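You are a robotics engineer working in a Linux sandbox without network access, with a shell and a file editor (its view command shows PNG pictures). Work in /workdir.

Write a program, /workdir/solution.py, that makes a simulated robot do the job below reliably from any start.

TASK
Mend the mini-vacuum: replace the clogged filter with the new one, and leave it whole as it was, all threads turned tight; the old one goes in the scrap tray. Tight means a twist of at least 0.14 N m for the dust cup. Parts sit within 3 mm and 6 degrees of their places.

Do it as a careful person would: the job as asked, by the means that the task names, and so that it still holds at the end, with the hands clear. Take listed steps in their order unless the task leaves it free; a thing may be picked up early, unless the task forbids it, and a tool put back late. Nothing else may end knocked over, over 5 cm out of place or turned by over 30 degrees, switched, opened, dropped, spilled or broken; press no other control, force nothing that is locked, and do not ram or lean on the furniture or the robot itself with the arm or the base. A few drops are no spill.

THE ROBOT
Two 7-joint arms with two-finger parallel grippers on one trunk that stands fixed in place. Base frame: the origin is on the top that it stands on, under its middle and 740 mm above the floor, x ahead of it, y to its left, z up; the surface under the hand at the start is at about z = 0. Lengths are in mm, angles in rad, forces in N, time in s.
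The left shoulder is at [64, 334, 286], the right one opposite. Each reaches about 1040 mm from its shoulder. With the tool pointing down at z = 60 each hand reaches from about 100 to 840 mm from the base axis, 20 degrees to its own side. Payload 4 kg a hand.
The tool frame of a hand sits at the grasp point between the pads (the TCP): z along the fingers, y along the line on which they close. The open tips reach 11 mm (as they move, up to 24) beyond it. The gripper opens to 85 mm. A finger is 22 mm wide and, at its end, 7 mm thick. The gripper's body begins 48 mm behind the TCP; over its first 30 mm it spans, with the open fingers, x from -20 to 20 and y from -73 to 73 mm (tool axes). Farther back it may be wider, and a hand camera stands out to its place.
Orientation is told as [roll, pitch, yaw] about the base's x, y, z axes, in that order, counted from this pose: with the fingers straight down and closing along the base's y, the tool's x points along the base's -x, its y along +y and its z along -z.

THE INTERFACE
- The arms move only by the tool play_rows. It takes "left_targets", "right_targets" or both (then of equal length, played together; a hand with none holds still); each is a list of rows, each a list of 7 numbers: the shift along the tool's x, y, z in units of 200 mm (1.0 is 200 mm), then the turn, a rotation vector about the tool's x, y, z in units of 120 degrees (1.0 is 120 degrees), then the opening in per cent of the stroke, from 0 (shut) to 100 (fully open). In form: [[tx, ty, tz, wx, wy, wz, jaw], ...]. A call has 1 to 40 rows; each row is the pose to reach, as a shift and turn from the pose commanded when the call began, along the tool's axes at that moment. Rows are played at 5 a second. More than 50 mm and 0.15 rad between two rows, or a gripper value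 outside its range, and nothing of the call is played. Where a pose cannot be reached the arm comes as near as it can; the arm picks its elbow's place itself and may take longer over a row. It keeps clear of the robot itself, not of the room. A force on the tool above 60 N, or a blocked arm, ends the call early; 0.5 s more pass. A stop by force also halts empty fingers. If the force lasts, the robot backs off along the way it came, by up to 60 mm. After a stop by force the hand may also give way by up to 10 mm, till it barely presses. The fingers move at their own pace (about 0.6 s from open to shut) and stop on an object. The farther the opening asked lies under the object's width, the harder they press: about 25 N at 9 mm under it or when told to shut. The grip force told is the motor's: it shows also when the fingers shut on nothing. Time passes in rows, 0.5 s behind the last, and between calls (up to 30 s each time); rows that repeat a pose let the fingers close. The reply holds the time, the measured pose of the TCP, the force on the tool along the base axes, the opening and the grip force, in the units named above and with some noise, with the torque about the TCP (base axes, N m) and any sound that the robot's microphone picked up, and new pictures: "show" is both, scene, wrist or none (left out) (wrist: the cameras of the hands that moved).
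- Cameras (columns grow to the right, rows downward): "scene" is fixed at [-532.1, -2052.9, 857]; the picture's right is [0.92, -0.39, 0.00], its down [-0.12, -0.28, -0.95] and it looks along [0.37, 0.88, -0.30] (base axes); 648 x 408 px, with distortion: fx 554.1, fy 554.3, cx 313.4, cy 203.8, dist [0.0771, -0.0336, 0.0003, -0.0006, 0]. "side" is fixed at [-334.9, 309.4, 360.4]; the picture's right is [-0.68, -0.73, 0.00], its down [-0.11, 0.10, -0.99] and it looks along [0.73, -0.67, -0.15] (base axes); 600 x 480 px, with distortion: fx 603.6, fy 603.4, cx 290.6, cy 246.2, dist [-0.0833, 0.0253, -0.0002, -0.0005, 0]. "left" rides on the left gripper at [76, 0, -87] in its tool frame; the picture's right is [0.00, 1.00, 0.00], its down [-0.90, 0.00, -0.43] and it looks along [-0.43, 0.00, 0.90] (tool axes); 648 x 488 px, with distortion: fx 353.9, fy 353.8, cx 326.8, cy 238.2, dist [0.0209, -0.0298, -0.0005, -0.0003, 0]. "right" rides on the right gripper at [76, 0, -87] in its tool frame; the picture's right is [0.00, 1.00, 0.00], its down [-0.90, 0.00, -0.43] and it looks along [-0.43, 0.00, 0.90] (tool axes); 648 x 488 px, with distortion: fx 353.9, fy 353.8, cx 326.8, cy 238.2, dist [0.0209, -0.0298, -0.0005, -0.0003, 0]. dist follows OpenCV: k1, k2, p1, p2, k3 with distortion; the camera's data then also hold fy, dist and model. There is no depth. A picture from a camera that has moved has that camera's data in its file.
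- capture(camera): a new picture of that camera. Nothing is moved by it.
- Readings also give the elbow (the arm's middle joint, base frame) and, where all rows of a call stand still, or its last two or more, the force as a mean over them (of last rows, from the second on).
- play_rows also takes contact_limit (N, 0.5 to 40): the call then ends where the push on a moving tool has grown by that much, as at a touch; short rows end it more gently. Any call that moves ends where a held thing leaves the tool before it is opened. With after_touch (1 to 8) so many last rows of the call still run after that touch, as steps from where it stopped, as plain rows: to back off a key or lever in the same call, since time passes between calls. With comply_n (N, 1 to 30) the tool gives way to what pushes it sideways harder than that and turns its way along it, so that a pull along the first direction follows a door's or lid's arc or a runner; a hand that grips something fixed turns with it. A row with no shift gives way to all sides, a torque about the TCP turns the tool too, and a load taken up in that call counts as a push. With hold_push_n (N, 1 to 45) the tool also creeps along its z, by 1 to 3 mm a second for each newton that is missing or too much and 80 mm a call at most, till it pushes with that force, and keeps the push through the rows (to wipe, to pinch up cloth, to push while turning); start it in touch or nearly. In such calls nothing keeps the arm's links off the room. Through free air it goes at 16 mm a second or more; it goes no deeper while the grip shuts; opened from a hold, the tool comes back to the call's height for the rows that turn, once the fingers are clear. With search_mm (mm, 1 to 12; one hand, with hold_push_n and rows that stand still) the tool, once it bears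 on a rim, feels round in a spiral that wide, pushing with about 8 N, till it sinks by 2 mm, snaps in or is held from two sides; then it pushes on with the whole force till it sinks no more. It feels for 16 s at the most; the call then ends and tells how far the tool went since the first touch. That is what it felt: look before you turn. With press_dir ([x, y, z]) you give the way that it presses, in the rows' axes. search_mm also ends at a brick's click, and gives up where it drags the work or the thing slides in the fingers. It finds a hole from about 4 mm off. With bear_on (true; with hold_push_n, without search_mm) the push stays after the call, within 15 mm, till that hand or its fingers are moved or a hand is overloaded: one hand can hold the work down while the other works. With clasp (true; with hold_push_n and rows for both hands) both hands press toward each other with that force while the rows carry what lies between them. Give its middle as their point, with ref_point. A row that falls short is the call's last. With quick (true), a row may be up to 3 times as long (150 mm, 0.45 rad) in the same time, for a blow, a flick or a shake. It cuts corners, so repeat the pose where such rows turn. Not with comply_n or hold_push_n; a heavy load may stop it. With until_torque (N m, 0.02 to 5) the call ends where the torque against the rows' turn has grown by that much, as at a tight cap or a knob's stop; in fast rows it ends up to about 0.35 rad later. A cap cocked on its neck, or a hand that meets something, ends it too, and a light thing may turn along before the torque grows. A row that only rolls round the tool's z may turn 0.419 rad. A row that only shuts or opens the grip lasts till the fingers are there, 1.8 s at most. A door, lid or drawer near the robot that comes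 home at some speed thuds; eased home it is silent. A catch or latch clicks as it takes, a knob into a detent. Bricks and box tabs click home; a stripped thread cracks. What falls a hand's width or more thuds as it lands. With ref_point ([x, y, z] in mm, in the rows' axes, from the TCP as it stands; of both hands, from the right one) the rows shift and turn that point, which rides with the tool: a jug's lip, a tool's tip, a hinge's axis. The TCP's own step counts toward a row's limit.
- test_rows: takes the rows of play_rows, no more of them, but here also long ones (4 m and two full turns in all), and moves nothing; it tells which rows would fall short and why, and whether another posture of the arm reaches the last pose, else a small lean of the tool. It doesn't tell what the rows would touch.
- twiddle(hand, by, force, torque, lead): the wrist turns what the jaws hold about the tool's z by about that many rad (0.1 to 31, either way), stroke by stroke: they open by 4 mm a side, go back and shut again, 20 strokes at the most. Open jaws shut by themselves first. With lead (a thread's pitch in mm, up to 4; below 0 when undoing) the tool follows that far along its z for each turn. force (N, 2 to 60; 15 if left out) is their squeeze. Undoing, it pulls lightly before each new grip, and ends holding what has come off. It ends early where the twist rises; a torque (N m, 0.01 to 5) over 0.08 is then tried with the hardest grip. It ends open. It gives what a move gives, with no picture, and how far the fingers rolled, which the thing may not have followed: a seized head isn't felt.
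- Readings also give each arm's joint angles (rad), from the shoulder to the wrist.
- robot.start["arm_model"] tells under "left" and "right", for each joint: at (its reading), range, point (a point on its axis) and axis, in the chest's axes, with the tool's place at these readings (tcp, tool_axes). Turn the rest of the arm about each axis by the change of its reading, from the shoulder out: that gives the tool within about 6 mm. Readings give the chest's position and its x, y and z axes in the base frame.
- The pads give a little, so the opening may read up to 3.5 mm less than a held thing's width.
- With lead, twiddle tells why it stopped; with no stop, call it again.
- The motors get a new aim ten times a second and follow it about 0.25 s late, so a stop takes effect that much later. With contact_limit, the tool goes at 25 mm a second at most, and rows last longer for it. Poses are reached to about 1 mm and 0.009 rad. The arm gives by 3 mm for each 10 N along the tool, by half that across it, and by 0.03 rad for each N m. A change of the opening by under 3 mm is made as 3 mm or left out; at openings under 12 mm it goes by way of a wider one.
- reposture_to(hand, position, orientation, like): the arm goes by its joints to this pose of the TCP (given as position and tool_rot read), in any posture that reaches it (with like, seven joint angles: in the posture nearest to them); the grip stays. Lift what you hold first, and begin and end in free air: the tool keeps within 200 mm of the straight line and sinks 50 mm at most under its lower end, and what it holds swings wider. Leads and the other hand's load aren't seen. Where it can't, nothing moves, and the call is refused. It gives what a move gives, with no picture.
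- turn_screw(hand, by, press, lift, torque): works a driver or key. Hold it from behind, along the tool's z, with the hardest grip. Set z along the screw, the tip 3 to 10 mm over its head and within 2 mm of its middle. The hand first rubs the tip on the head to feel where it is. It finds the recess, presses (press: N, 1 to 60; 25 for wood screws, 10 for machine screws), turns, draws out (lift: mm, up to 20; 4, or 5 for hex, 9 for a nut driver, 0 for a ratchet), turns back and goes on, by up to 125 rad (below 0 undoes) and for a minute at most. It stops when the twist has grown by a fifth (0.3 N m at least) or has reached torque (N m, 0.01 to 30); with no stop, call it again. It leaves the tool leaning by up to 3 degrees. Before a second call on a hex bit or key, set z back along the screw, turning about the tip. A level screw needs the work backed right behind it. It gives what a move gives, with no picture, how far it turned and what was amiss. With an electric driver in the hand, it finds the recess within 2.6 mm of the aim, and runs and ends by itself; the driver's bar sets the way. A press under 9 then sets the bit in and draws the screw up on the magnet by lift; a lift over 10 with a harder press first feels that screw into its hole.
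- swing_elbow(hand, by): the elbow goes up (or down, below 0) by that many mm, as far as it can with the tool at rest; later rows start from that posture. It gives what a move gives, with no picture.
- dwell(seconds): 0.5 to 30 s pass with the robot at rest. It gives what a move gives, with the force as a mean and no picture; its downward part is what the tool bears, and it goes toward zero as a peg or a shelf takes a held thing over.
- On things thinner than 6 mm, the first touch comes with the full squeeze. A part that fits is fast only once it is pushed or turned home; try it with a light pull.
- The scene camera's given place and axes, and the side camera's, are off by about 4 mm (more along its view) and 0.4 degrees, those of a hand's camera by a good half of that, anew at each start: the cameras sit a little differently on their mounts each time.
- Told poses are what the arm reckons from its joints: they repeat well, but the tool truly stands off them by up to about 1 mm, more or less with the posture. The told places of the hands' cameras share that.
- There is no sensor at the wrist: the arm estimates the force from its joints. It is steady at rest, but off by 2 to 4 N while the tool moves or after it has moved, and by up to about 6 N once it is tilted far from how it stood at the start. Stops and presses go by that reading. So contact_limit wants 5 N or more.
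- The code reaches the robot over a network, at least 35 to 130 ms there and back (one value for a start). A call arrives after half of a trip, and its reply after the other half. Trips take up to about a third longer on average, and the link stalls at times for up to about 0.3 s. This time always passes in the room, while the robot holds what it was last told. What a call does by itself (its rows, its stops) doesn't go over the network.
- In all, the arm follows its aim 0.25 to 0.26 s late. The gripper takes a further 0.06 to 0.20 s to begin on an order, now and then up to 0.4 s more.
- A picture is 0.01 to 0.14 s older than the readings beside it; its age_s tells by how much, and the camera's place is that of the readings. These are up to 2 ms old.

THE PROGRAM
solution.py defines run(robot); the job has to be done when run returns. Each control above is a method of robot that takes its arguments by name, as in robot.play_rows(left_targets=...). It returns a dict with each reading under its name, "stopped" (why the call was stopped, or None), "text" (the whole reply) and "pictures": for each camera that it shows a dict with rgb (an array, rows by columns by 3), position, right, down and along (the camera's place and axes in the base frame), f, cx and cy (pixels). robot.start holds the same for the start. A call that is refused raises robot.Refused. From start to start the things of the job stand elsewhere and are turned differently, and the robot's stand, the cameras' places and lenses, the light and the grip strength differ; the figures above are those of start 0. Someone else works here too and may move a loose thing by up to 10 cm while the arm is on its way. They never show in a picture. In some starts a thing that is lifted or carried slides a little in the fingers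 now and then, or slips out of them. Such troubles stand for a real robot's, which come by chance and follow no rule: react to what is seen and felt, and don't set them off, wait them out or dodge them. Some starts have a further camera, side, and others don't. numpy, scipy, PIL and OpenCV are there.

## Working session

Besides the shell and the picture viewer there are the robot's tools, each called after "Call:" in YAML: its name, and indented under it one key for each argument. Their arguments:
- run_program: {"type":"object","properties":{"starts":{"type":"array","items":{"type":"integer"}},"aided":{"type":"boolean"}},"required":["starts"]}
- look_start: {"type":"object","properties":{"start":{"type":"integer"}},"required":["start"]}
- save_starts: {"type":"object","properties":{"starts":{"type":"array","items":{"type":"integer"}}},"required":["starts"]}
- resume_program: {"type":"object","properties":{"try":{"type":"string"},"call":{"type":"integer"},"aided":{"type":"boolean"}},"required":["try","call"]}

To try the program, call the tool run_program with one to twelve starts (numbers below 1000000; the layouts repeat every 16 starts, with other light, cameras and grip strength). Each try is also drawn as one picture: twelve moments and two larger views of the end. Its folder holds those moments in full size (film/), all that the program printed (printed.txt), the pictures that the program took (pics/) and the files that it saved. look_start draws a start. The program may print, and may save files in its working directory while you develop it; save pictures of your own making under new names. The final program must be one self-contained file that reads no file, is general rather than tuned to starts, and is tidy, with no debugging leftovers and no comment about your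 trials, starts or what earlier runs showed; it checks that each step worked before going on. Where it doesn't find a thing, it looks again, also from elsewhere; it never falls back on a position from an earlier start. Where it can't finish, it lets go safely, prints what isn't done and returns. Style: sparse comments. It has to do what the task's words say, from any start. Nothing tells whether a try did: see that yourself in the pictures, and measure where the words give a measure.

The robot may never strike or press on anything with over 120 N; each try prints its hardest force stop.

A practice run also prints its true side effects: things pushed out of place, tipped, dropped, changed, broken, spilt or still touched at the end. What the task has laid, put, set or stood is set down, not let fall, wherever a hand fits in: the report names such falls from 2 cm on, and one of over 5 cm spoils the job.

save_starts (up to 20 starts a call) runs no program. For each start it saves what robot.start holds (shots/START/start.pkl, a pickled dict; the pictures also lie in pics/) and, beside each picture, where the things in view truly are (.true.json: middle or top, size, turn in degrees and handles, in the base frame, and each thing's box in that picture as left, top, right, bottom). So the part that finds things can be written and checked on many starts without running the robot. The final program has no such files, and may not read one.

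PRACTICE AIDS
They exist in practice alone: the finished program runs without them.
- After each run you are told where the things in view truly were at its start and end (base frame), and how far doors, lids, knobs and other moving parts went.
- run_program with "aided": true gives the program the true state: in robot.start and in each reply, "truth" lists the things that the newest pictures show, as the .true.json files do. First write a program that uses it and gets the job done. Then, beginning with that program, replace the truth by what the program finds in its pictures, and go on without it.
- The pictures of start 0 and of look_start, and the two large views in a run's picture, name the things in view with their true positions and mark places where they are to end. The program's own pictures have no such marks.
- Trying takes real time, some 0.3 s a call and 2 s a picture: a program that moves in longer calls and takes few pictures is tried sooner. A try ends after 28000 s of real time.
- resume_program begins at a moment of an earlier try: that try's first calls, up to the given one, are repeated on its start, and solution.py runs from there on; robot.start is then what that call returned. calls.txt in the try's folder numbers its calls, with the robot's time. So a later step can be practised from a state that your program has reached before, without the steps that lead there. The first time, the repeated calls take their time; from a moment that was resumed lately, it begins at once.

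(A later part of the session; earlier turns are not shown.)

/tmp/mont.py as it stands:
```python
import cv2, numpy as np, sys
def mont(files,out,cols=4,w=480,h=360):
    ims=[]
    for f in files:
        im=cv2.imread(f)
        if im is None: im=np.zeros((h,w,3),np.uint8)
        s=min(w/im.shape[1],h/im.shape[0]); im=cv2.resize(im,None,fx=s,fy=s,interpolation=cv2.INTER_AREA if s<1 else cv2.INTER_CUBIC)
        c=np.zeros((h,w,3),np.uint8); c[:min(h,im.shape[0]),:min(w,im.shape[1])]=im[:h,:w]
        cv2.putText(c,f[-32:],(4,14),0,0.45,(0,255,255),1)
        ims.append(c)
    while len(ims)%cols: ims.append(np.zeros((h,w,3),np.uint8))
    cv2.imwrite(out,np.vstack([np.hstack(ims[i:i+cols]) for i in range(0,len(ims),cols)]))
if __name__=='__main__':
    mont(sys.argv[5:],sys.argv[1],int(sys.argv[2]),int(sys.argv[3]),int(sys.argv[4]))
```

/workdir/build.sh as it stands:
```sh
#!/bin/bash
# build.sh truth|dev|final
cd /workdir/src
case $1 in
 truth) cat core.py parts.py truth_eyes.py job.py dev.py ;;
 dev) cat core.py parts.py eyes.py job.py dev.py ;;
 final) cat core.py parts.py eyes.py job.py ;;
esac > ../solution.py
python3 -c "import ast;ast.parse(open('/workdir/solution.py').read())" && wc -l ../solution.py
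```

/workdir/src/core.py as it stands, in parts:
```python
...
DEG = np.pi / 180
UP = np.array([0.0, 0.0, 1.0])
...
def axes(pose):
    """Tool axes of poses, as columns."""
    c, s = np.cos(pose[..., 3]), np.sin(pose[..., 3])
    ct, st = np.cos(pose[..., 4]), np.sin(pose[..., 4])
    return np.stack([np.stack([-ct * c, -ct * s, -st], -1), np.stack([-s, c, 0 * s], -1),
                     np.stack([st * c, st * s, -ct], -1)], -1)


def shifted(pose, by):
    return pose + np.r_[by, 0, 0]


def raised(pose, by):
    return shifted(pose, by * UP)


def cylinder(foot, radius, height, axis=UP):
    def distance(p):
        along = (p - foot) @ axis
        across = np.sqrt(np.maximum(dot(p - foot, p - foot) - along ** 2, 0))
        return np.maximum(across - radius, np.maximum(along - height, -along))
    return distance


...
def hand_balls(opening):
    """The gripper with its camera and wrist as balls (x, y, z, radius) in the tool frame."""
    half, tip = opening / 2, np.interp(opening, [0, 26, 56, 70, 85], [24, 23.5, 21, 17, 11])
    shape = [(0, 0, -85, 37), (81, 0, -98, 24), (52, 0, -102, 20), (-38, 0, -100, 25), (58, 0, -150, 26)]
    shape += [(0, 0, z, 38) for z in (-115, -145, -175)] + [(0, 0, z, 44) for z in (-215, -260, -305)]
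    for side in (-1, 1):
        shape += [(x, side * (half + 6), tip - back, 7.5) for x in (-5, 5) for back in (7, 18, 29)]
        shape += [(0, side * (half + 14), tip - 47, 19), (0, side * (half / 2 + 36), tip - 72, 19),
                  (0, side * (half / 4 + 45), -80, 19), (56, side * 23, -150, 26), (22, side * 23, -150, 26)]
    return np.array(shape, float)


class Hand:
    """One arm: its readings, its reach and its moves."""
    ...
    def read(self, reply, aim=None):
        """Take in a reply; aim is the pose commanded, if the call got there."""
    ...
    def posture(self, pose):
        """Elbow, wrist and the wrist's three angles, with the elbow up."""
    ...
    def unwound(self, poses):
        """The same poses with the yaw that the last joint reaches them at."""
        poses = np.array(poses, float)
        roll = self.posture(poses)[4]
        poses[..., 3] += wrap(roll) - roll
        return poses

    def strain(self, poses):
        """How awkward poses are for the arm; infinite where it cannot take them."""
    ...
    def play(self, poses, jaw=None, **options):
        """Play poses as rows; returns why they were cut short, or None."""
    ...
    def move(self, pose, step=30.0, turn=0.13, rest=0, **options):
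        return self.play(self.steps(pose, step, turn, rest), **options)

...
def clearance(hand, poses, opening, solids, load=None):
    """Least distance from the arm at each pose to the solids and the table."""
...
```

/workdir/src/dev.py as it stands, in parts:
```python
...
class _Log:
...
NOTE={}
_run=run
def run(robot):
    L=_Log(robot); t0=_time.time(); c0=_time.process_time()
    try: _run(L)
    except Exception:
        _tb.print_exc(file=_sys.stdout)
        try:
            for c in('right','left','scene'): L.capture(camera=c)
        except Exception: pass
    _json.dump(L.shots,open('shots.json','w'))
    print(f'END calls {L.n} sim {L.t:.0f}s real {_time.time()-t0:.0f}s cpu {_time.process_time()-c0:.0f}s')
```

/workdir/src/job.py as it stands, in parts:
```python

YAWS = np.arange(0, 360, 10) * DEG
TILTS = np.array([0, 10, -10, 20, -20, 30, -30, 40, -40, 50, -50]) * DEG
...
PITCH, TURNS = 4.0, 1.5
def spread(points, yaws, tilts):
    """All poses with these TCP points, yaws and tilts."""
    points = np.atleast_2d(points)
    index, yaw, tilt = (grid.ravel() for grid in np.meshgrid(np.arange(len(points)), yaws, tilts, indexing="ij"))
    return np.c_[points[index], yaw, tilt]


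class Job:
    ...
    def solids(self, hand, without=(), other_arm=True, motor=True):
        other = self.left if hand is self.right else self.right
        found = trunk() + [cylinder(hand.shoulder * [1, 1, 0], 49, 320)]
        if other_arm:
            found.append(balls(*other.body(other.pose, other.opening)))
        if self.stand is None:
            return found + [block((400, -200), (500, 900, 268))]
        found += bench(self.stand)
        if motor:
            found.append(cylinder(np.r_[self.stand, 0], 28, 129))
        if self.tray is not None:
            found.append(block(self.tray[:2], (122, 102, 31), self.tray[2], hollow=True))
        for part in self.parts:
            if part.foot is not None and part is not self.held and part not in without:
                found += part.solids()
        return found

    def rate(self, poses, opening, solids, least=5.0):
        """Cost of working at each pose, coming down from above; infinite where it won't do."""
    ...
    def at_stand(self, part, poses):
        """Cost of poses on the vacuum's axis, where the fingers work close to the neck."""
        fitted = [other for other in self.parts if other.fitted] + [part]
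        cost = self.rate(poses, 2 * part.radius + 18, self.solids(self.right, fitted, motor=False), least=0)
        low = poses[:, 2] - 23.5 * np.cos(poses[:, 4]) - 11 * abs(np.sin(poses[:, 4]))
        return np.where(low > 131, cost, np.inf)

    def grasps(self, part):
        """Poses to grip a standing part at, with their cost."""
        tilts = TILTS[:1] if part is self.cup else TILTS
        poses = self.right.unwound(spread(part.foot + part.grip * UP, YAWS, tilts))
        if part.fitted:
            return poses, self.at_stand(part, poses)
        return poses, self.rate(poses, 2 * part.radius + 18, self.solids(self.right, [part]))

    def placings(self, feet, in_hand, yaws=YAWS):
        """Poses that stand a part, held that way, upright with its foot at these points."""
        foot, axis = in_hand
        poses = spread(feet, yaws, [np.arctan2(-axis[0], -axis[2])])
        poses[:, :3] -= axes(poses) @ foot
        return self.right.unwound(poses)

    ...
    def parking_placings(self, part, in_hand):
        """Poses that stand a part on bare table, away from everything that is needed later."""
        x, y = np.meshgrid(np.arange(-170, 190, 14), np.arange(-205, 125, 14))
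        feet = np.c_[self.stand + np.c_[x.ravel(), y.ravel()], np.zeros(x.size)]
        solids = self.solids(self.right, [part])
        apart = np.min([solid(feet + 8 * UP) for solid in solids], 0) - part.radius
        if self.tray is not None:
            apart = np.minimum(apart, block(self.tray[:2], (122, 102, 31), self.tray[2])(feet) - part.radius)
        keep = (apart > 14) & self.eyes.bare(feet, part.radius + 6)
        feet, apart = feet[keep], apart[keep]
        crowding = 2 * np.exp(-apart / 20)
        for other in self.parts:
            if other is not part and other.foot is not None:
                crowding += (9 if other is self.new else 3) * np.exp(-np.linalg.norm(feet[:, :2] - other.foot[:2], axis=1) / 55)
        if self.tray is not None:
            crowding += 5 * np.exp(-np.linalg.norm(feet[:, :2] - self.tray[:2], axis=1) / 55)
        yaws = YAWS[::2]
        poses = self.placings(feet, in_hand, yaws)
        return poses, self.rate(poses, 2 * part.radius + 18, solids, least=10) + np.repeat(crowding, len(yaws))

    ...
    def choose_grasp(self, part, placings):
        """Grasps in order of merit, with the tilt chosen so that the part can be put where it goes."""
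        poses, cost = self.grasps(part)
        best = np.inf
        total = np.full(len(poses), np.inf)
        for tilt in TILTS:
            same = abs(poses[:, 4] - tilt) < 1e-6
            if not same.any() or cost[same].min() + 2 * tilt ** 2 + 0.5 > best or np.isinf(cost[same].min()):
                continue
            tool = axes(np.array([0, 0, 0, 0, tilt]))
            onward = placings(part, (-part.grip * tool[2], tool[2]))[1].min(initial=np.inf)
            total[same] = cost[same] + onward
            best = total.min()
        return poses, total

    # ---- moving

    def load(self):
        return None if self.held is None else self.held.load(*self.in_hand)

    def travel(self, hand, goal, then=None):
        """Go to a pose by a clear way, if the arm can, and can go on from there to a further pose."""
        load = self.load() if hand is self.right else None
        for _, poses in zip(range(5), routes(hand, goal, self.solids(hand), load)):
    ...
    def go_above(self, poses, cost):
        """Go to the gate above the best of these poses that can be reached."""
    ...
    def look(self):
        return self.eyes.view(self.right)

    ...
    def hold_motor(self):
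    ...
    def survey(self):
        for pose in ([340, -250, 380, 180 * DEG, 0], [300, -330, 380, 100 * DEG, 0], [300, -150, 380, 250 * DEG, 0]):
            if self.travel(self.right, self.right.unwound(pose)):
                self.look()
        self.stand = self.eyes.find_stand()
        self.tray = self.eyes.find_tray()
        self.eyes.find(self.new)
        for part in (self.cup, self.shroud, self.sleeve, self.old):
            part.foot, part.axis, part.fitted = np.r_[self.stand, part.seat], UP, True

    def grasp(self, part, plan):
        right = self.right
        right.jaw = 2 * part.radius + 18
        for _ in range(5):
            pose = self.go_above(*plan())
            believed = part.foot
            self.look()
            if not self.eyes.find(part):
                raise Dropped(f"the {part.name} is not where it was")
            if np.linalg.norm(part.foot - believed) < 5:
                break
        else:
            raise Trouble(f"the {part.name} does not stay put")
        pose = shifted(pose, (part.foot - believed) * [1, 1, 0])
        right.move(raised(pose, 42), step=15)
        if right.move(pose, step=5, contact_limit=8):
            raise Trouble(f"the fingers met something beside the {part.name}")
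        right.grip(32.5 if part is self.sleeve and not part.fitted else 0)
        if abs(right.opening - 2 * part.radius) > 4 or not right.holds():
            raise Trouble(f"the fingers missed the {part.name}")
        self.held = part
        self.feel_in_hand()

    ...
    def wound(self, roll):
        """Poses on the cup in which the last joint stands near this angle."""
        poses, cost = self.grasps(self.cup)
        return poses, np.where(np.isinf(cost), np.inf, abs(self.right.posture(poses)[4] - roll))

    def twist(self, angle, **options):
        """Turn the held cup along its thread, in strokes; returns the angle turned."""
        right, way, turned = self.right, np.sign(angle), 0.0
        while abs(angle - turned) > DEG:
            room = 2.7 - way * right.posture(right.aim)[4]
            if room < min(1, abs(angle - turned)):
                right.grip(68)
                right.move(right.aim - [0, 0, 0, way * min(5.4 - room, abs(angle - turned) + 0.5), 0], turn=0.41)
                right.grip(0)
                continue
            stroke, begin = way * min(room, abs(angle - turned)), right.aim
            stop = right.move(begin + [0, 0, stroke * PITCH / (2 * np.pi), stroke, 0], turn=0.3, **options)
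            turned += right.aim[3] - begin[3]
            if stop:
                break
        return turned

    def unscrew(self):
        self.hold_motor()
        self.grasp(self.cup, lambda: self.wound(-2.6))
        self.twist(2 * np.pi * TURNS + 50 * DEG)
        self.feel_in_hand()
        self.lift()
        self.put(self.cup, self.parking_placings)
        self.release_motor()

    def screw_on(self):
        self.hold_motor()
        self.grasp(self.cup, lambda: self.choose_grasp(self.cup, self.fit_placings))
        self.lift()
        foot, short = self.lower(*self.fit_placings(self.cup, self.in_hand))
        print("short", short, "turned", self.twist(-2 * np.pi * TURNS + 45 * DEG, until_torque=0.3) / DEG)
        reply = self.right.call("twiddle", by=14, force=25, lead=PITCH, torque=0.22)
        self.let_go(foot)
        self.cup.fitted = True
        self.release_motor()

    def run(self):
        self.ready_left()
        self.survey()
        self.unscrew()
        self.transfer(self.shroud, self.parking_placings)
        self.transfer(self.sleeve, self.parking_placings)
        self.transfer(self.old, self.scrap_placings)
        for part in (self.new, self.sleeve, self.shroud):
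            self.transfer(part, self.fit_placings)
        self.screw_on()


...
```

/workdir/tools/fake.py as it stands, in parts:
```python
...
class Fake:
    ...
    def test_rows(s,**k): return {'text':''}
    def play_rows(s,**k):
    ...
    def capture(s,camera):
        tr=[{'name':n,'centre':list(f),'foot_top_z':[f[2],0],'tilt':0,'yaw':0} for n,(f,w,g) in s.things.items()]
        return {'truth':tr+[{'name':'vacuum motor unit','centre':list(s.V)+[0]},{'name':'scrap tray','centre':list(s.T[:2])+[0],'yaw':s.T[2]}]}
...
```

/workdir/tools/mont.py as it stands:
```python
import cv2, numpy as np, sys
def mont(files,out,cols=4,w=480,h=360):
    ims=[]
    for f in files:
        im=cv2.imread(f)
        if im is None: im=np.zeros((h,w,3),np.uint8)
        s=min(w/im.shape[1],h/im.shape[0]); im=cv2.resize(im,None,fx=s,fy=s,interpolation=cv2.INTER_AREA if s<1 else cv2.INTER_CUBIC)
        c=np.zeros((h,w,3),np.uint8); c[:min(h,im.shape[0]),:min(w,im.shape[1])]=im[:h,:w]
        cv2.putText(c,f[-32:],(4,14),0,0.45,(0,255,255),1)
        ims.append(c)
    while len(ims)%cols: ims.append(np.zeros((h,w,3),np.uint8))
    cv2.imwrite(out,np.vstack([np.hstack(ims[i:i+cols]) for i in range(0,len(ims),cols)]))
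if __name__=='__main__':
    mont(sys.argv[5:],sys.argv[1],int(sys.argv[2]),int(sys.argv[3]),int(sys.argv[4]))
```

```bash
cd /workdir; ls -l --time-style=full-iso runs/022*/solution.py runs/022*/printed.txt runs/021*/printed.txt solution.py | awk '{print $7,$9}'; for r in 1 2 3 7; do echo "== $r"; grep "in hand" runs/022_start$r/printed.txt | awk '{n=$3" "$4; $1=$2=$3=$4=""; if(n!=p){printf "\n%s:",n; p=n}; printf "%s",$0}' | tr -s ' '; echo; grep -E "left the tool|REFUSED|out of reach|search|sank|went" runs/022_start$r/printed.txt | cut -c1-250; done; grep "^10[0-4] test" runs/022_start7/printed.txt | cut -c1-300; sed -n '/twist<unscrew/,/lift<unscrew/p' runs/022_start3/printed.txt | cut -c1-200
```

```text
06:01:03.597896955 runs/021_start0/printed.txt
06:14:49.145859881 runs/022_start1/printed.txt
06:03:07.004430773 runs/022_start1/solution.py
06:14:19.357861218 runs/022_start2/printed.txt
06:03:07.326100501 runs/022_start2/solution.py
06:14:38.645860352 runs/022_start3/printed.txt
06:03:07.176658122 runs/022_start3/solution.py
06:08:01.137878204 runs/022_start7/printed.txt
06:03:06.044763021 runs/022_start7/solution.py
06:02:21.463345313 solution.py
== 1

dust cup: [ 0.8 0. 85.1] 0 [-0.5 0. 85.3] 0 [-0.8 0. 85.8] 0 [-2. 0. 84.8] 0
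mesh shroud: [ 0.5 0. 42.1] 0 [ 0.7 0. 42.6] 0 [ 0.4 0. 42.3] 0
foam sleeve: [ 0.2 0. 39.5] 0 [ 0.3 0. 39.5] 0 [ 0.6 0. 38.9] 0
clogged filter: [16.6 0. 46.9] 0 [16.5 0. 46.2] 0 [16.6 0. 47.1] 0
new filter: [ 1.3 0. 49.3] 0 [ 0.3 0. 49.1] 1 [ 1.7 0. 49.9] 0
foam sleeve: [ 0.8 0. 40.3] 0 [ 0.6 0. 40.8] 0 [ 0.9 0. 41.7] 0
mesh shroud: [-0.7 0. 41.6] 0 [-0.3 0. 41.5] 0 [-0.7 0. 41.9] 0
dust cup: [ 0.3 0. 85.4] 0 [-0.1 0. 85.5] 0 [-0.4 0. 85.9] 0
133 t208 R  lower<put p[279.1 -200.9 193.6] r[-0.00 -0.00 -2.62] F[0.2 0.2 1.1] o32.8 ff1.6 q7 -0.1 stopped in row 12 (right hand): the held thing left the tool
153 t240 R  put<transfer p[278.3 -200.3 159.5] r[0.00 -0.00 -2.62] F[0.3 -1.7 1.1] o42.1 ff33.6 q7 -0.2 the right tool went since the first touch: [-3.1, -1.0, -10.9] stopped in row 2 (right hand): it sank and bears again, or is held from two sides
== 2

dust cup: [-0.8 0. 84.6] 0 [ 0.6 0. 85.2] 0 [-0.3 0. 84.9] 0 [-1.4 0. 85.8] 0
mesh shroud: [ 1. 0. 42.] 0 [ 0.6 0. 42.5] 0 [ 0.4 0. 40.6] 0
foam sleeve: [ 0. 0. 39.9] 0 [ 0.5 0. 40.3] 0 [-0.8 0. 40. ] 0
clogged filter: [18. 0. 47.] 0 [17.6 0. 47.2] 1 [18.3 0. 47.5] 1
new filter: [16.2 0. 47.1] 0 [16.8 0. 47.6] 0 [16.7 0. 47.4] 0
foam sleeve: [-0.2 0. 40.2] 0 [-0.8 0. 40.6] 0 [-0.6 0. 41.8] 1
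mesh shroud: [ 1.8 0. 41.9] 0 [ 1.3 0. 41.9] 0 [ 1.4 0. 41.4] 0
dust cup: [ 0.7 0. 85.5] 0 [ 0.1 0. 85.6] 0 [ 0.8 0. 90.4] 0
== 3

dust cup: [ 0.1 0. 85. ] 0 [ 0.3 0. 84.3] 0 [ 0.4 0. 84.3] 0 [-0.4 0. 84.7] 1
mesh shroud: [ 0. 0. 42.1] 0 [-0.1 0. 42.5] 0 [-0.7 0. 42.1] 0
foam sleeve: [-0.2 0. 40.5] 0 [ 0.6 0. 40.4] 0 [-0.4 0. 40.7] 0
clogged filter: [ 8.9 0. 48.7] 0 [ 9.4 0. 48.2] 0 [ 9.4 0. 48.7] 0
new filter: [17.4 0. 47.1] 0 [17.3 0. 47.1] 0 [16.7 0. 47.1] 0
foam sleeve: [ 1. 0. 40.] 0 [ 0.4 0. 39.6] 0 [ 0.3 0. 40.5] 0
mesh shroud: [-0.3 0. 41.7] 0 [-0.6 0. 42.1] 0 [-0.7 0. 41. ] 0
dust cup: [-0.4 0. 84.8] 0 [-0.7 0. 84.6] 0 [-1.2 0. 85. ] 0
132 t207 R  lower<put p[230.3 -200.1 196.1] r[0.00 0.00 -2.44] F[-0.8 -0.4 1.9] o32.8 ff1.6 q7 -0.1 stopped in row 10 (right hand): the held thing left the tool
153 t242 R  put<transfer p[229.0 -200.1 159.7] r[-0.00 -0.00 -2.44] F[0.7 0.0 1.4] o42.4 ff33.0 q7 0.1 the right tool went since the first touch: [-2.7, -1.3, -10.9] stopped in row 2 (right hand): it sank and bears again, or is held from two sides
== 7

dust cup: [-0.1 0. 85.1] 0 [ 0.1 0. 85.5] 1 [-0.1 0. 85.8] 1 [-0. 0. 85.7] 1
mesh shroud: [ 1.1 0. 42.5] 0 [ 1.1 0. 42.2] 0 [ 1.6 0. 41.7] 0
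foam sleeve: [-0.9 0. 39.4] 0 [-0.3 0. 39.3] 1 [-0.5 0. 39.1] 0
clogged filter: [ 9.5 0. 48.8] 0 [10.1 0. 48.7] 0 [10. 0. 47.8] 0
100 test travel<go_above: right hand would fall short: row 6, 7, 8, 9, 10 (row 6: the arm would meet the robot's body; short by 3.0 mm and 0.017 rad; no clear posture reaches the last pose from here; it does with the tool turn
101 test travel<go_above: right hand would fall short: row 10, 11, 12, 13, 14 (row 10: the arm would meet the robot's body; short by 4.0 mm and 0.0 rad; no clear posture reaches the last pose from here; it does with the tool t
102 test travel<go_above: right hand would fall short: row 10, 11, 12, 13, 14 (row 10: the arm would meet the robot's body; short by 4.0 mm and 0.0 rad; no clear posture reaches the last pose from here; it does with the tool t
103 test travel<go_above: right hand would fall short: row 13, 14, 15, 16, 17 (row 13: the arm would meet the robot's body; short by 5.0 mm and 0.0 rad; no clear posture reaches the last pose from here; it does with the tool t
104 test travel<go_above: right hand would fall short: row 13, 14, 15, 16, 17 (row 13: the arm would meet the robot's body; short by 5.0 mm and 0.0 rad; no clear posture reaches the last pose from here; it does with the tool t
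25 t52 R  twist<unscrew p[229.1 -199.9 206.2] r[-0.00 -0.00 0.22] F[-1.2 0.4 -0.4] o56.0 ff33.0 q7 1.5
26 t53 R  grip<twist p[229.1 -200.0 206.1] r[-0.00 -0.00 0.22] F[-0.6 -0.3 -0.8] o68.0 ff0.0 q7 1.5
27 t58 R  twist<unscrew p[229.6 -200.0 205.9] r[0.00 0.00 1.09] F[0.3 -1.6 0.3] o68.0 ff0.0 q7 -2.4
28 t60 R  grip<twist p[229.2 -199.7 205.8] r[0.00 0.00 1.10] F[0.1 0.0 0.3] o55.5 ff32.6 q7 -2.4
29 t65 R  twist<unscrew p[229.3 -200.3 209.3] r[-0.00 0.00 -0.16] F[0.4 -0.9 0.4] o55.5 ff32.7 q7 1.4
30 PIC feel_in_hand<unscrew dust cup [229, -200, 175] y140 t0
   in hand dust cup [ 0.3  0.  84.3] 0
31 t66 R  lift<unscrew p[229.3 -200.4 224.4] r[0.00 0.00 -0.16] F[-0.5 0.2 -1.1] o55.5 ff32.9 q7 1.4
```

```bash
cd /workdir
cat > ex.py <<'E'
def run(robot):
    R=Hand(robot,'right'); F=np.array([140,-341,50.]); out=[]
    col=[cylinder(R.shoulder*[1,1,0],49,320)]
    R.jaw=44
    for tilt in (30,35,40,45,50,60,-35,-45,-55):
        line=f'{tilt:4d} '
        for yaw in (110,130,150,172,195,215,235):
            p=R.unwound(np.r_[F,yaw*DEG+(np.pi if tilt<0 else 0),tilt*DEG]); z=axes(p)[:,2]
            if tilt<0 and abs(R.posture(p)[4])>2.9: line+='   -roll-     |'; continue
            P=np.array([shifted(p,-z*160),shifted(p,-z*80),p,raised(p,25),raised(p,50),raised(p,85)])
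            t=robot.test_rows(right_targets=R.rows(P,44))['text']
            out.append(f'{tilt} {yaw} {t}')
            rows=t.split('short: row ')[1].split(' (')[0].replace(', ','') if 'fall short' in t else 'ok'
            why='B' if 'body' in t else 'J' if 'joint' in t else 'S' if 'fall short' in t else ' '
            line+=f"{rows:>6}{why} {clearance(R,P[2:],44,col).min():3.0f} {'r' if np.isinf(R.strain(p)) else ' '} |"
        print(line)
    open('out.txt','w').write('\n'.join(out))
E
cat src/core.py ex.py > solution.py
```

```text
(no output)
```

Call:
resume_program:
  try: "022_start7"
  call: 99

```text
start 7: the program ran to its end; ended at 157 s after 42 calls; force stops 0; side effects: none; picture: runs/023_start7/film.png
truly, at the start (base frame, mm): vacuum motor unit middle [280.0, -300.0, 69.0], turned -90.0 degrees; new filter middle [140.0, -341.0, 30.0], turned -48.0 degrees; dust cup middle [280.0, -300.0, 168.0], turned -90.0 degrees; crevice nozzle middle [280.0, -300.0, 227.0], turned -90.0 degrees; scrap top [269.0, -428.0, 4.0], turned 15.0 degrees; scrap tray middle [269.0, -428.0, 15.0], turned 15.0 degrees; blue spray head middle [360.0, -91.0, 56.0], turned -90.0 degrees; green spray head middle [435.0, -91.0, 56.0], turned -90.0 degrees; yellow spray head middle [285.0, -91.0, 56.0], turned -90.0 degrees; vacuum leaflet middle [610.0, -313.0, 133.0], turned -90.0 degrees; swivel post middle [170.0, -550.0, 28.0], turned 0.0 degrees; mophead leaflet middle [389.0, -760.0, 133.0], turned -90.0 degrees; peg board middle [360.0, -95.0, 26.0], turned -90.0 degrees; dosing cup middle [205.0, -105.0, 28.0], turned -90.0 degrees; cloth gripper middle [90.0, -550.0, 8.0], turned -90.0 degrees; green screw collar middle [205.0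, -30.0, 18.0], turned -90.0 degrees
truly, at the end (base frame, mm): vacuum motor unit middle [279.0, -300.0, 69.0], turned -91.0 degrees; new filter middle [140.0, -341.0, 30.0], turned -48.0 degrees; foam sleeve middle [419.0, -309.0, 22.0], turned -62.0 degrees; mesh shroud middle [403.0, -212.0, 30.0], turned -21.0 degrees; dust cup middle [404.0, -422.0, 50.0], turned -1.0 degrees; crevice nozzle middle [404.0, -422.0, 109.0], turned -1.0 degrees; clogged filter middle [269.0, -428.0, 34.0], turned -151.0 degrees; scrap top [269.0, -428.0, 4.0], turned 15.0 degrees; scrap tray middle [269.0, -428.0, 15.0], turned 15.0 degrees; swivel post middle [170.0, -550.0, 28.0], turned 0.0 degrees; cloth gripper middle [90.0, -550.0, 8.0], turned -90.0 degrees; cloth gripper middle [15.0, -550.0, 8.0], turned -90.0 degrees; black thumb nut middle [35.0, -625.0, 6.0], turned -90.0 degrees; yellow spray head middle [285.0, -91.0, 56.0], turned -90.0 degrees; dosing cup middle [205.0, -105.0, 28.0], turned -90.0 degrees; mophead leaflet middle [389.0, -760.0, 133.0], turned -90.0 degrees
  30   3456J  -7 r |  3456J  -2 r |  3456J   6 r |     3J  18 r |  3456J   6 r |  3456J  -2 r |  3456J  -7 r |
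  35   3456B  -7 r |  3456B  -3 r |  3456B   5   |    ok   17   |  3456B   5   |  3456B  -3 r |  3456J  -7 r |
  40   3456B  -7 r |  3456B  -3   |  3456B   5   |    ok   16   |  3456B   4   |  3456B  -4   |  3456B  -7 r |
  45   3456B  -7   |  3456B  -4   |  3456B   4   |    ok   15   |  3456B   4   |  3456B  -4   |  3456B  -7   |
  50   3456B  -8   |  3456B  -4   |  3456B   3   |    ok   15   |  3456B   3   |  3456B  -5   | 13456J  -8   |
  60   3456B  -8   |  3456B  -5   |  3456B   3   |    ok    7   |  3456B   2   |  3456B  -5   |123456J  -8   |
 -35    -roll-     |   -roll-     |   -roll-     |   -roll-     |   -roll-     |   -roll-     |   -roll-     |
 -45    -roll-     |   -roll-     |   -roll-     |   -roll-     |   -roll-     |   -roll-     |   -roll-     |
 -55    -roll-     |   -roll-     |   -roll-     |   -roll-     |   -roll-     |   -roll-     |   -roll-     |
```

```bash
cd /workdir; ls runs/022_start1/pics | head -8; python3 tools/mont.py view/a.png 3 648 488 $(for s in 1 7 3; do ls runs/022_start$s/pics/*right.png | sed -n 2,4p; done)
```

```text
000_left.json
000_left.png
000_right.json
000_right.png
000_scene.json
000_scene.png
000_side.json
000_side.png
```

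View /workdir/view/a.png

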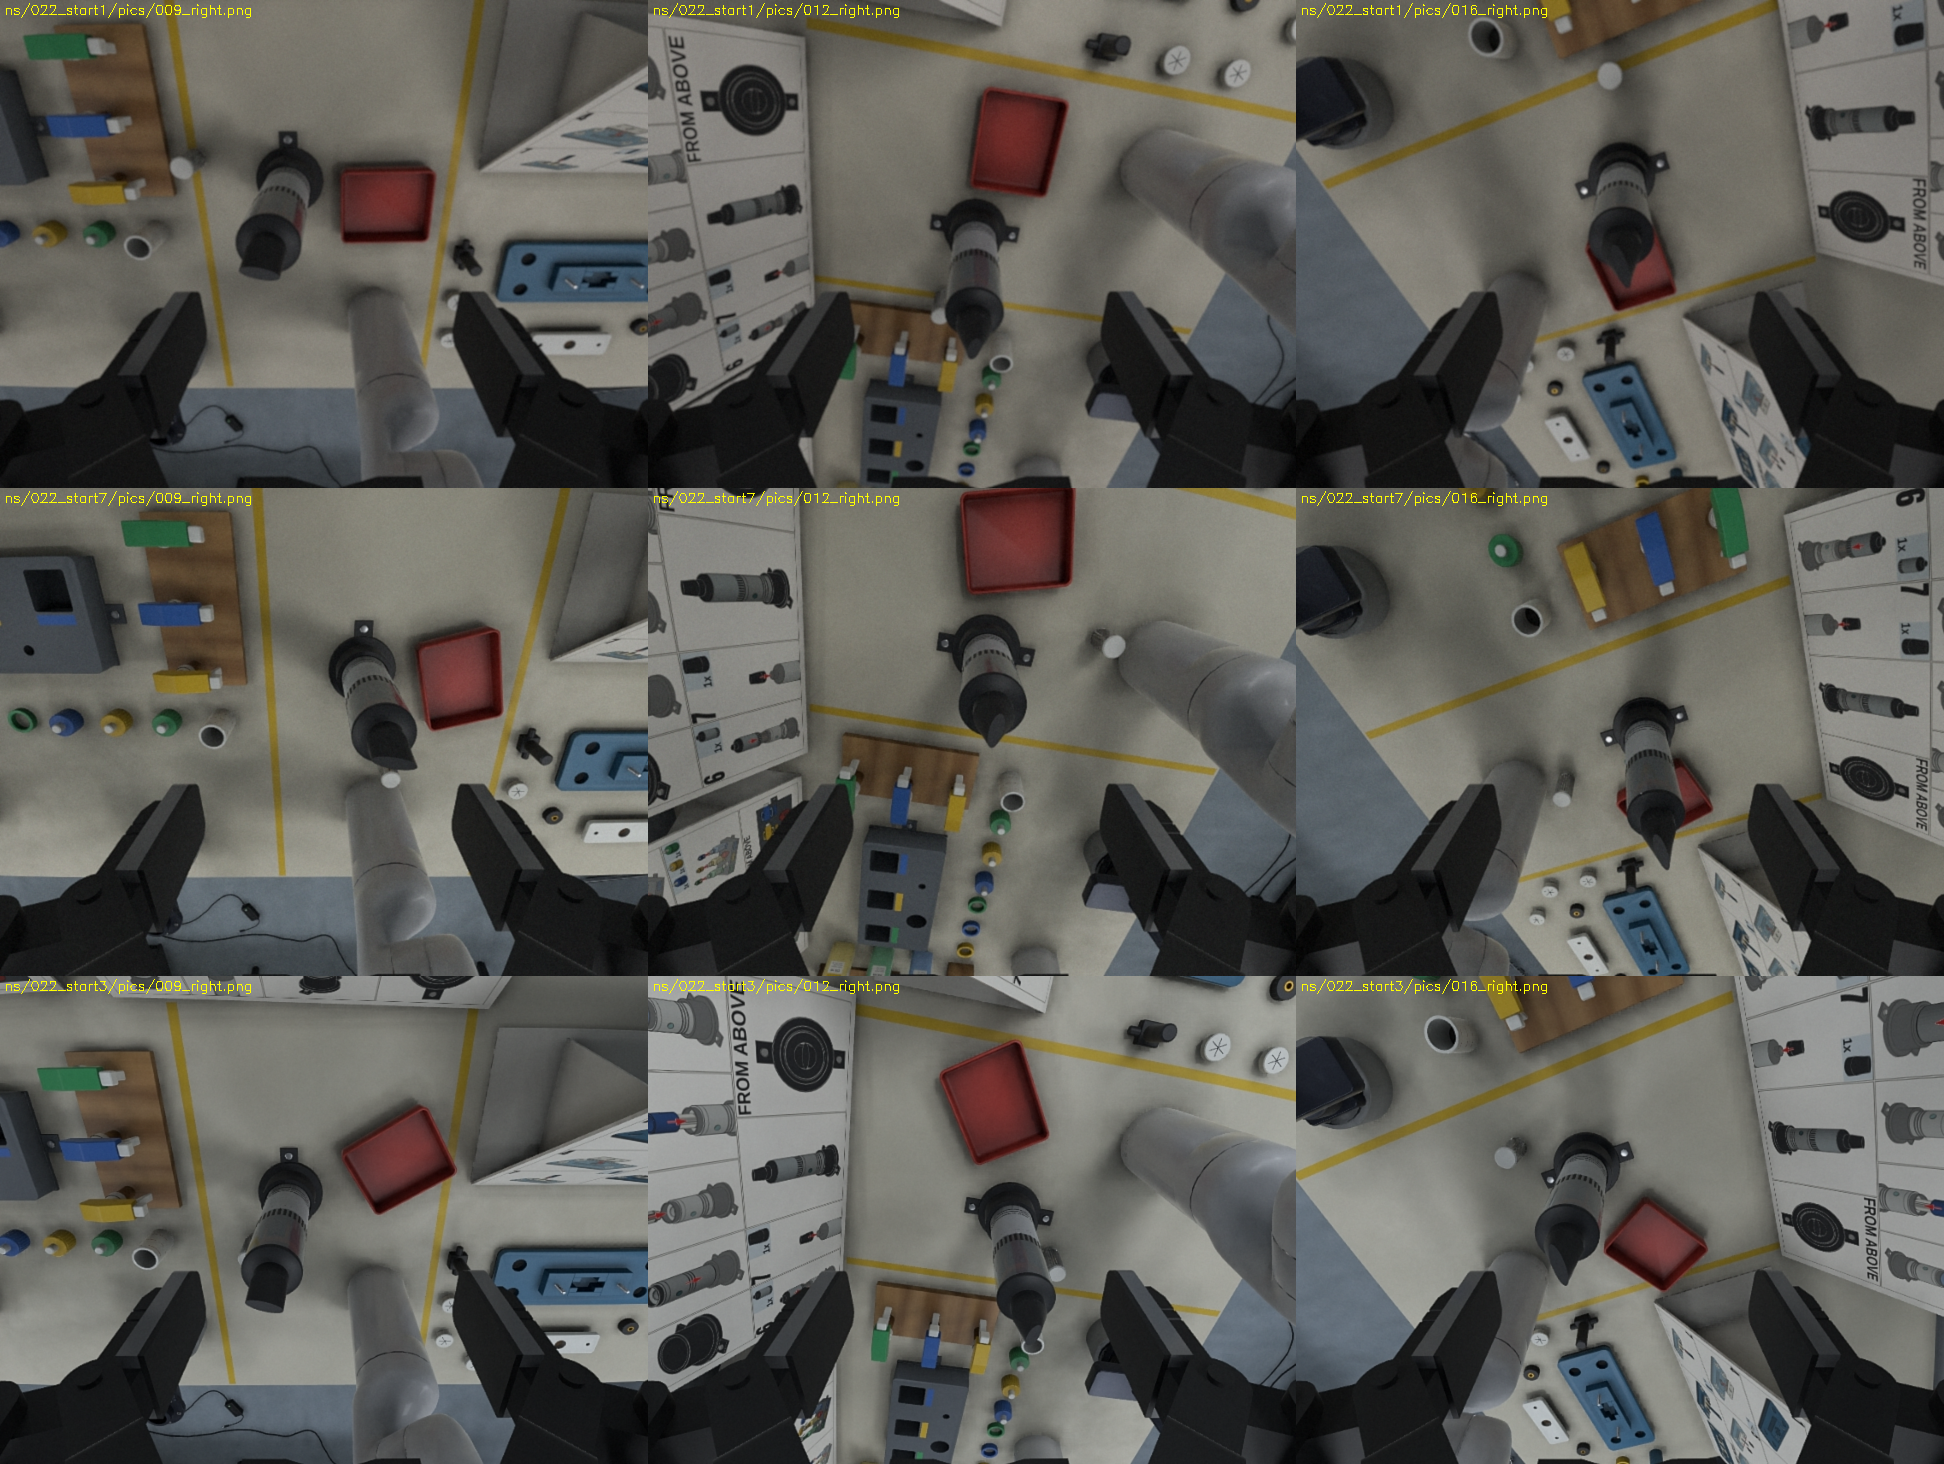

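```bash
cd /workdir; python3 - <<'E'
s=open('src/core.py').read()
s=s.replace('''    shape = [(0, 0, -85, 37), (81, 0, -98, 24), (52, 0, -102, 20), (-38, 0, -100, 25), (58, 0, -150, 26)]
''','''    shape = [(0, 0, -85, 37), (50, 0, -102, 20), (-38, 0, -100, 25), (58, 0, -150, 26)]
    shape += [(x, 0, z, 16) for x in (73, 90) for z in (-91, -106)]
''')
open('src/core.py','w').write(s)
s=open('src/job.py').read()
s=s.replace("YAWS = np.arange(0, 360, 10) * DEG","YAWS = np.arange(0, 360, 6) * DEG")
s=s.replace("yaws = YAWS[::2]","yaws = YAWS[::4]")
s=s.replace("cylinder(hand.shoulder * [1, 1, 0], 49, 320)","cylinder(hand.shoulder * [1, 1, 0], 57, 330)")
s=s.replace('''        poses = self.right.unwound(spread(part.foot + part.grip * UP, YAWS, tilts))
        if part.fitted:
            return poses, self.at_stand(part, poses)
        return poses, self.rate(poses, 2 * part.radius + 18, self.solids(self.right, [part]))
''','''        poses = self.right.unwound(spread(part.foot + part.grip * UP, YAWS, tilts))
        if part.fitted:
            return poses, self.at_stand(part, poses)
        shallow = poses - 7 * np.c_[np.cos(poses[:, 3]), np.sin(poses[:, 3]), np.zeros((len(poses), 3))]
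        shallow = shallow[poses[:, 4] > 0.5]
        extra = np.r_[np.zeros(len(poses)), np.full(len(shallow), 1.5)]
        poses = np.vstack([poses, shallow])
        return poses, self.rate(poses, 2 * part.radius + 18, self.solids(self.right, [part])) + extra
''')
a=s.index('        best = np.inf\n'); b=s.index('    # ---- moving')
s=s[:a]+'''        total = np.full(len(poses), np.inf)
        for tilt in TILTS:
            same = abs(poses[:, 4] - tilt) < 1e-6
            if cost[same].min(initial=np.inf) < min(cost.min() + 2.5, np.inf) or np.isinf(total.min()):
                tool = axes(np.array([0, 0, 0, 0, tilt]))
                total[same] = cost[same] + placings(part, (-part.grip * tool[2], tool[2]))[1].min(initial=np.inf)
        return poses, total

'''+s[b:]
s=s.replace("if cost[same].min(initial=np.inf) < min(cost.min() + 2.5, np.inf) or np.isinf(total.min()):","if cost[same].min(initial=np.inf) < (np.inf if np.isinf(total.min()) else cost.min() + 1.5):")
s=s.replace('''        for pose in ([340, -250, 380, 180 * DEG, 0], [300, -330, 380, 100 * DEG, 0], [300, -150, 380, 250 * DEG, 0]):''',
'''        for pose in ([240, -300, 380, 45 * DEG, 0], [310, -330, 380, 105 * DEG, 0], [350, -240, 380, 180 * DEG, 0], [270, -130, 380, 265 * DEG, 0]):''')
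s=s.replace('''    def grasp(self, part, plan):''','''    def calibrate(self):
        for roll in (1.6, -0.5, -2.6):
            self.go_above(*self.wound(roll))
            self.look()

    def grasp(self, part, plan):''')
s=s.replace("        self.survey()\n","        self.survey()\n        self.calibrate()\n")
s=s.replace('''    def twist(self, angle, **options):
        """Turn the held cup along its thread, in strokes; returns the angle turned."""
''','''    def twist(self, angle, height, **options):
        """Turn the held cup, whose foot is at this height, along its thread; returns the angle turned."""
''')
s=s.replace('''                right.move(right.aim - [0, 0, 0, way * min(5.4 - room, abs(angle - turned) + 0.5), 0], turn=0.41)
''','''                back = way * min(5.4 - room, abs(angle - turned) + 0.5)
                level = height + self.cup.grip + turned * PITCH / (2 * np.pi)
                right.move(np.r_[self.stand, level, right.aim[3] - back, 0], turn=0.41)
''')
s=s.replace("self.twist(2 * np.pi * TURNS + 50 * DEG)","self.twist(2 * np.pi * TURNS + 50 * DEG, self.cup.seat)")
s=s.replace('''        print("short", short, "turned", self.twist(-2 * np.pi * TURNS + 45 * DEG, until_torque=0.3) / DEG)
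''','''        if short > 7.5:
            self.right.play(np.array([self.right.aim] * 2), hold_push_n=8, search_mm=3)
        print("short", short, "turned", self.twist(-2 * np.pi * TURNS + 45 * DEG, self.cup.seat + 6, until_torque=0.3) / DEG)
''')
s=s.replace('''        self.hold_motor()
        self.grasp(self.cup, lambda: self.wound(-2.6))
''','''        self.hold_motor()
        self.grasp(self.cup, lambda: self.wound(-2.6))
        self.stand = self.cup.foot[:2]
''')
open('src/job.py','w').write(s)

s=open('src/dev.py').read()
a=s.index('NOTE={}')
s=s[:a]+'''NOTE={}
_run=run
def run(robot):
    L=_Log(robot); t0=_time.time(); c0=_time.process_time(); out=_sys.stdout; _sys.stdout=open('log.txt','w'); err=''
    try: _run(L)
    except Exception as e:
        _tb.print_exc(file=_sys.stdout); err=repr(e)[:150]
        try:
            if L.last['right_position'][2]<330: L.play_rows(right_targets=[[0,0,-.1*k,0,0,0,min(100,L.last['right_opening']/.85)] for k in range(1,6)])
            for c in('right','left','scene'): L.capture(camera=c)
        except Exception: pass
    _json.dump(L.shots,open('shots.json','w'))
    _sys.stdout.close(); _sys.stdout=out
    said=[x.strip()[:110] for x in open('log.txt') if x[0].isalpha() and not x.startswith(('Traceback','short'))]
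    print(f'calls {L.n} sim {L.t:.0f} real {_time.time()-t0:.0f} cpu {_time.process_time()-c0:.0f}',err,' | '.join(said[-4:]) if not err else '')
'''
open('src/dev.py','w').write(s)
E
cat > tools/sum.py <<'E'
"""anomalies of runs: python3 tools/sum.py 024"""
import sys,glob,re,numpy as np
for d in sorted(sum([glob.glob(f'/workdir/runs/{a}*') for a in sys.argv[1:]],[]),key=lambda d:(d.split('_')[0],int(d.split('start')[1]))):
    print('==',d.split('/')[-1],open(d+'/printed.txt').read().strip()[-150:])
    last=None
    for l in open(d+'/log.txt'):
        if 'in hand' in l:
            m=re.match(r'\s+in hand (.*) \[(.*)\] *(\S*)',l); n=m[1]; v=np.array(m[2].split(),float)
            if last and last[0]==n and (np.abs(v-last[1]).max()>2.2 or float(m[3] or 0)>1.5): print('   slide',n,last[1],v,m[3],'@',prev[:40].strip())
            last=(n,v)
        elif 'grip<let_go' in l: last=None
        elif 'since the first' in l: print('   search',l.split()[0],l.split('touch:')[1].strip()[:90])
        elif ('stopped' in l and 'TOUCH' not in l and 'twiddle' not in l and not re.search(r'ff[12]\.\d .*left the tool',l)) or 'REFUSED' in l or 'out of reach' in l or 'sound' in l or 'heard' in l: print('  ',re.sub(r' r\[.*?\]','',l.strip())[:210])
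        elif ' test ' in l: print('  ',l.strip()[:130])
        elif 'twiddle' in l: print('   tw',l.split('fingers rolled:')[1].strip()[:50])
        elif l[0].isalpha() and not l.startswith(('Traceback',)): print('  ',l.strip()[:120])
        elif ' PIC grasp' in l and len(l.split())>4: print('   moved?',l.strip()[:160])
        prev=l
E
python3 tools/fake.py | cut -c1-60,100-420 | sed -n '1p;8p;9p;14p'; python3 tools/fake.py | grep -c "Trouble\|Error"; ./build.sh truth
```

```text
0 [230.0, -200.0] [ -86. -163.] [  44. -144.] 4.7s n122 t:du:mes-144 p:mes(124,89)-96 t:foa-144 p:foa(-30,103)-96 t:clo-144/10 p:clo(44,-144)168/10 t:new(-86,-163)162/40 p:new-150/40 t:foa(-30,103)-96 p:foa-144 t:mes(124,89)-108 p:mes-144 t:dus(138,-37)150 p:dus63 t:dus12 p:dus63 t:dus124 
7 [280.0, -300.0] [-140.  -41.] [ -11. -128.] 2.8s n67 t:dus t:mes-174 p:mes(124,89)-96 t:foa-174 p:foa(138,-9)144 t:clo-174/10 p:clo(-11,-128)126/10 Trouble('the fingers missed the new filter')
8 [230.0, -200.0] [105. -17.] [  19. -147.] 2.9s n122 t:dus6mes-144 p:mes(138,103)-96 t:foa-144 p:foa(-30,103)-96 t:clo-144/20 p:clo(19,-147)144/20 t:new(105,-17)-168 p:new-144 t:foa(-30,103)-96 p:foa-144 t:mes(138,103)-96 p:mes-144 t:dus(138,-135)168 p:dus63 t:dus12 p:dus63 t:dus124 
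13 [280.0, -250.0] [60. 55.] [131. -93.] 4.2s n122 t:dus48 p62 p:mes(138,103)-96 t:foa-162/20 p:foa(-170,89)-96/20 t:clo-162 p:clo(131,-93)156 t:new(60,55)180 p:new-162 t:foa(-170,89)-108/20 p:foa-162/20 t:mes(138,103)-96 p:mes-162 t:dus(26,-177)102 p:dus45 t:dus-5 p:dus45 t:dus89 
1
753 ../solution.py
```

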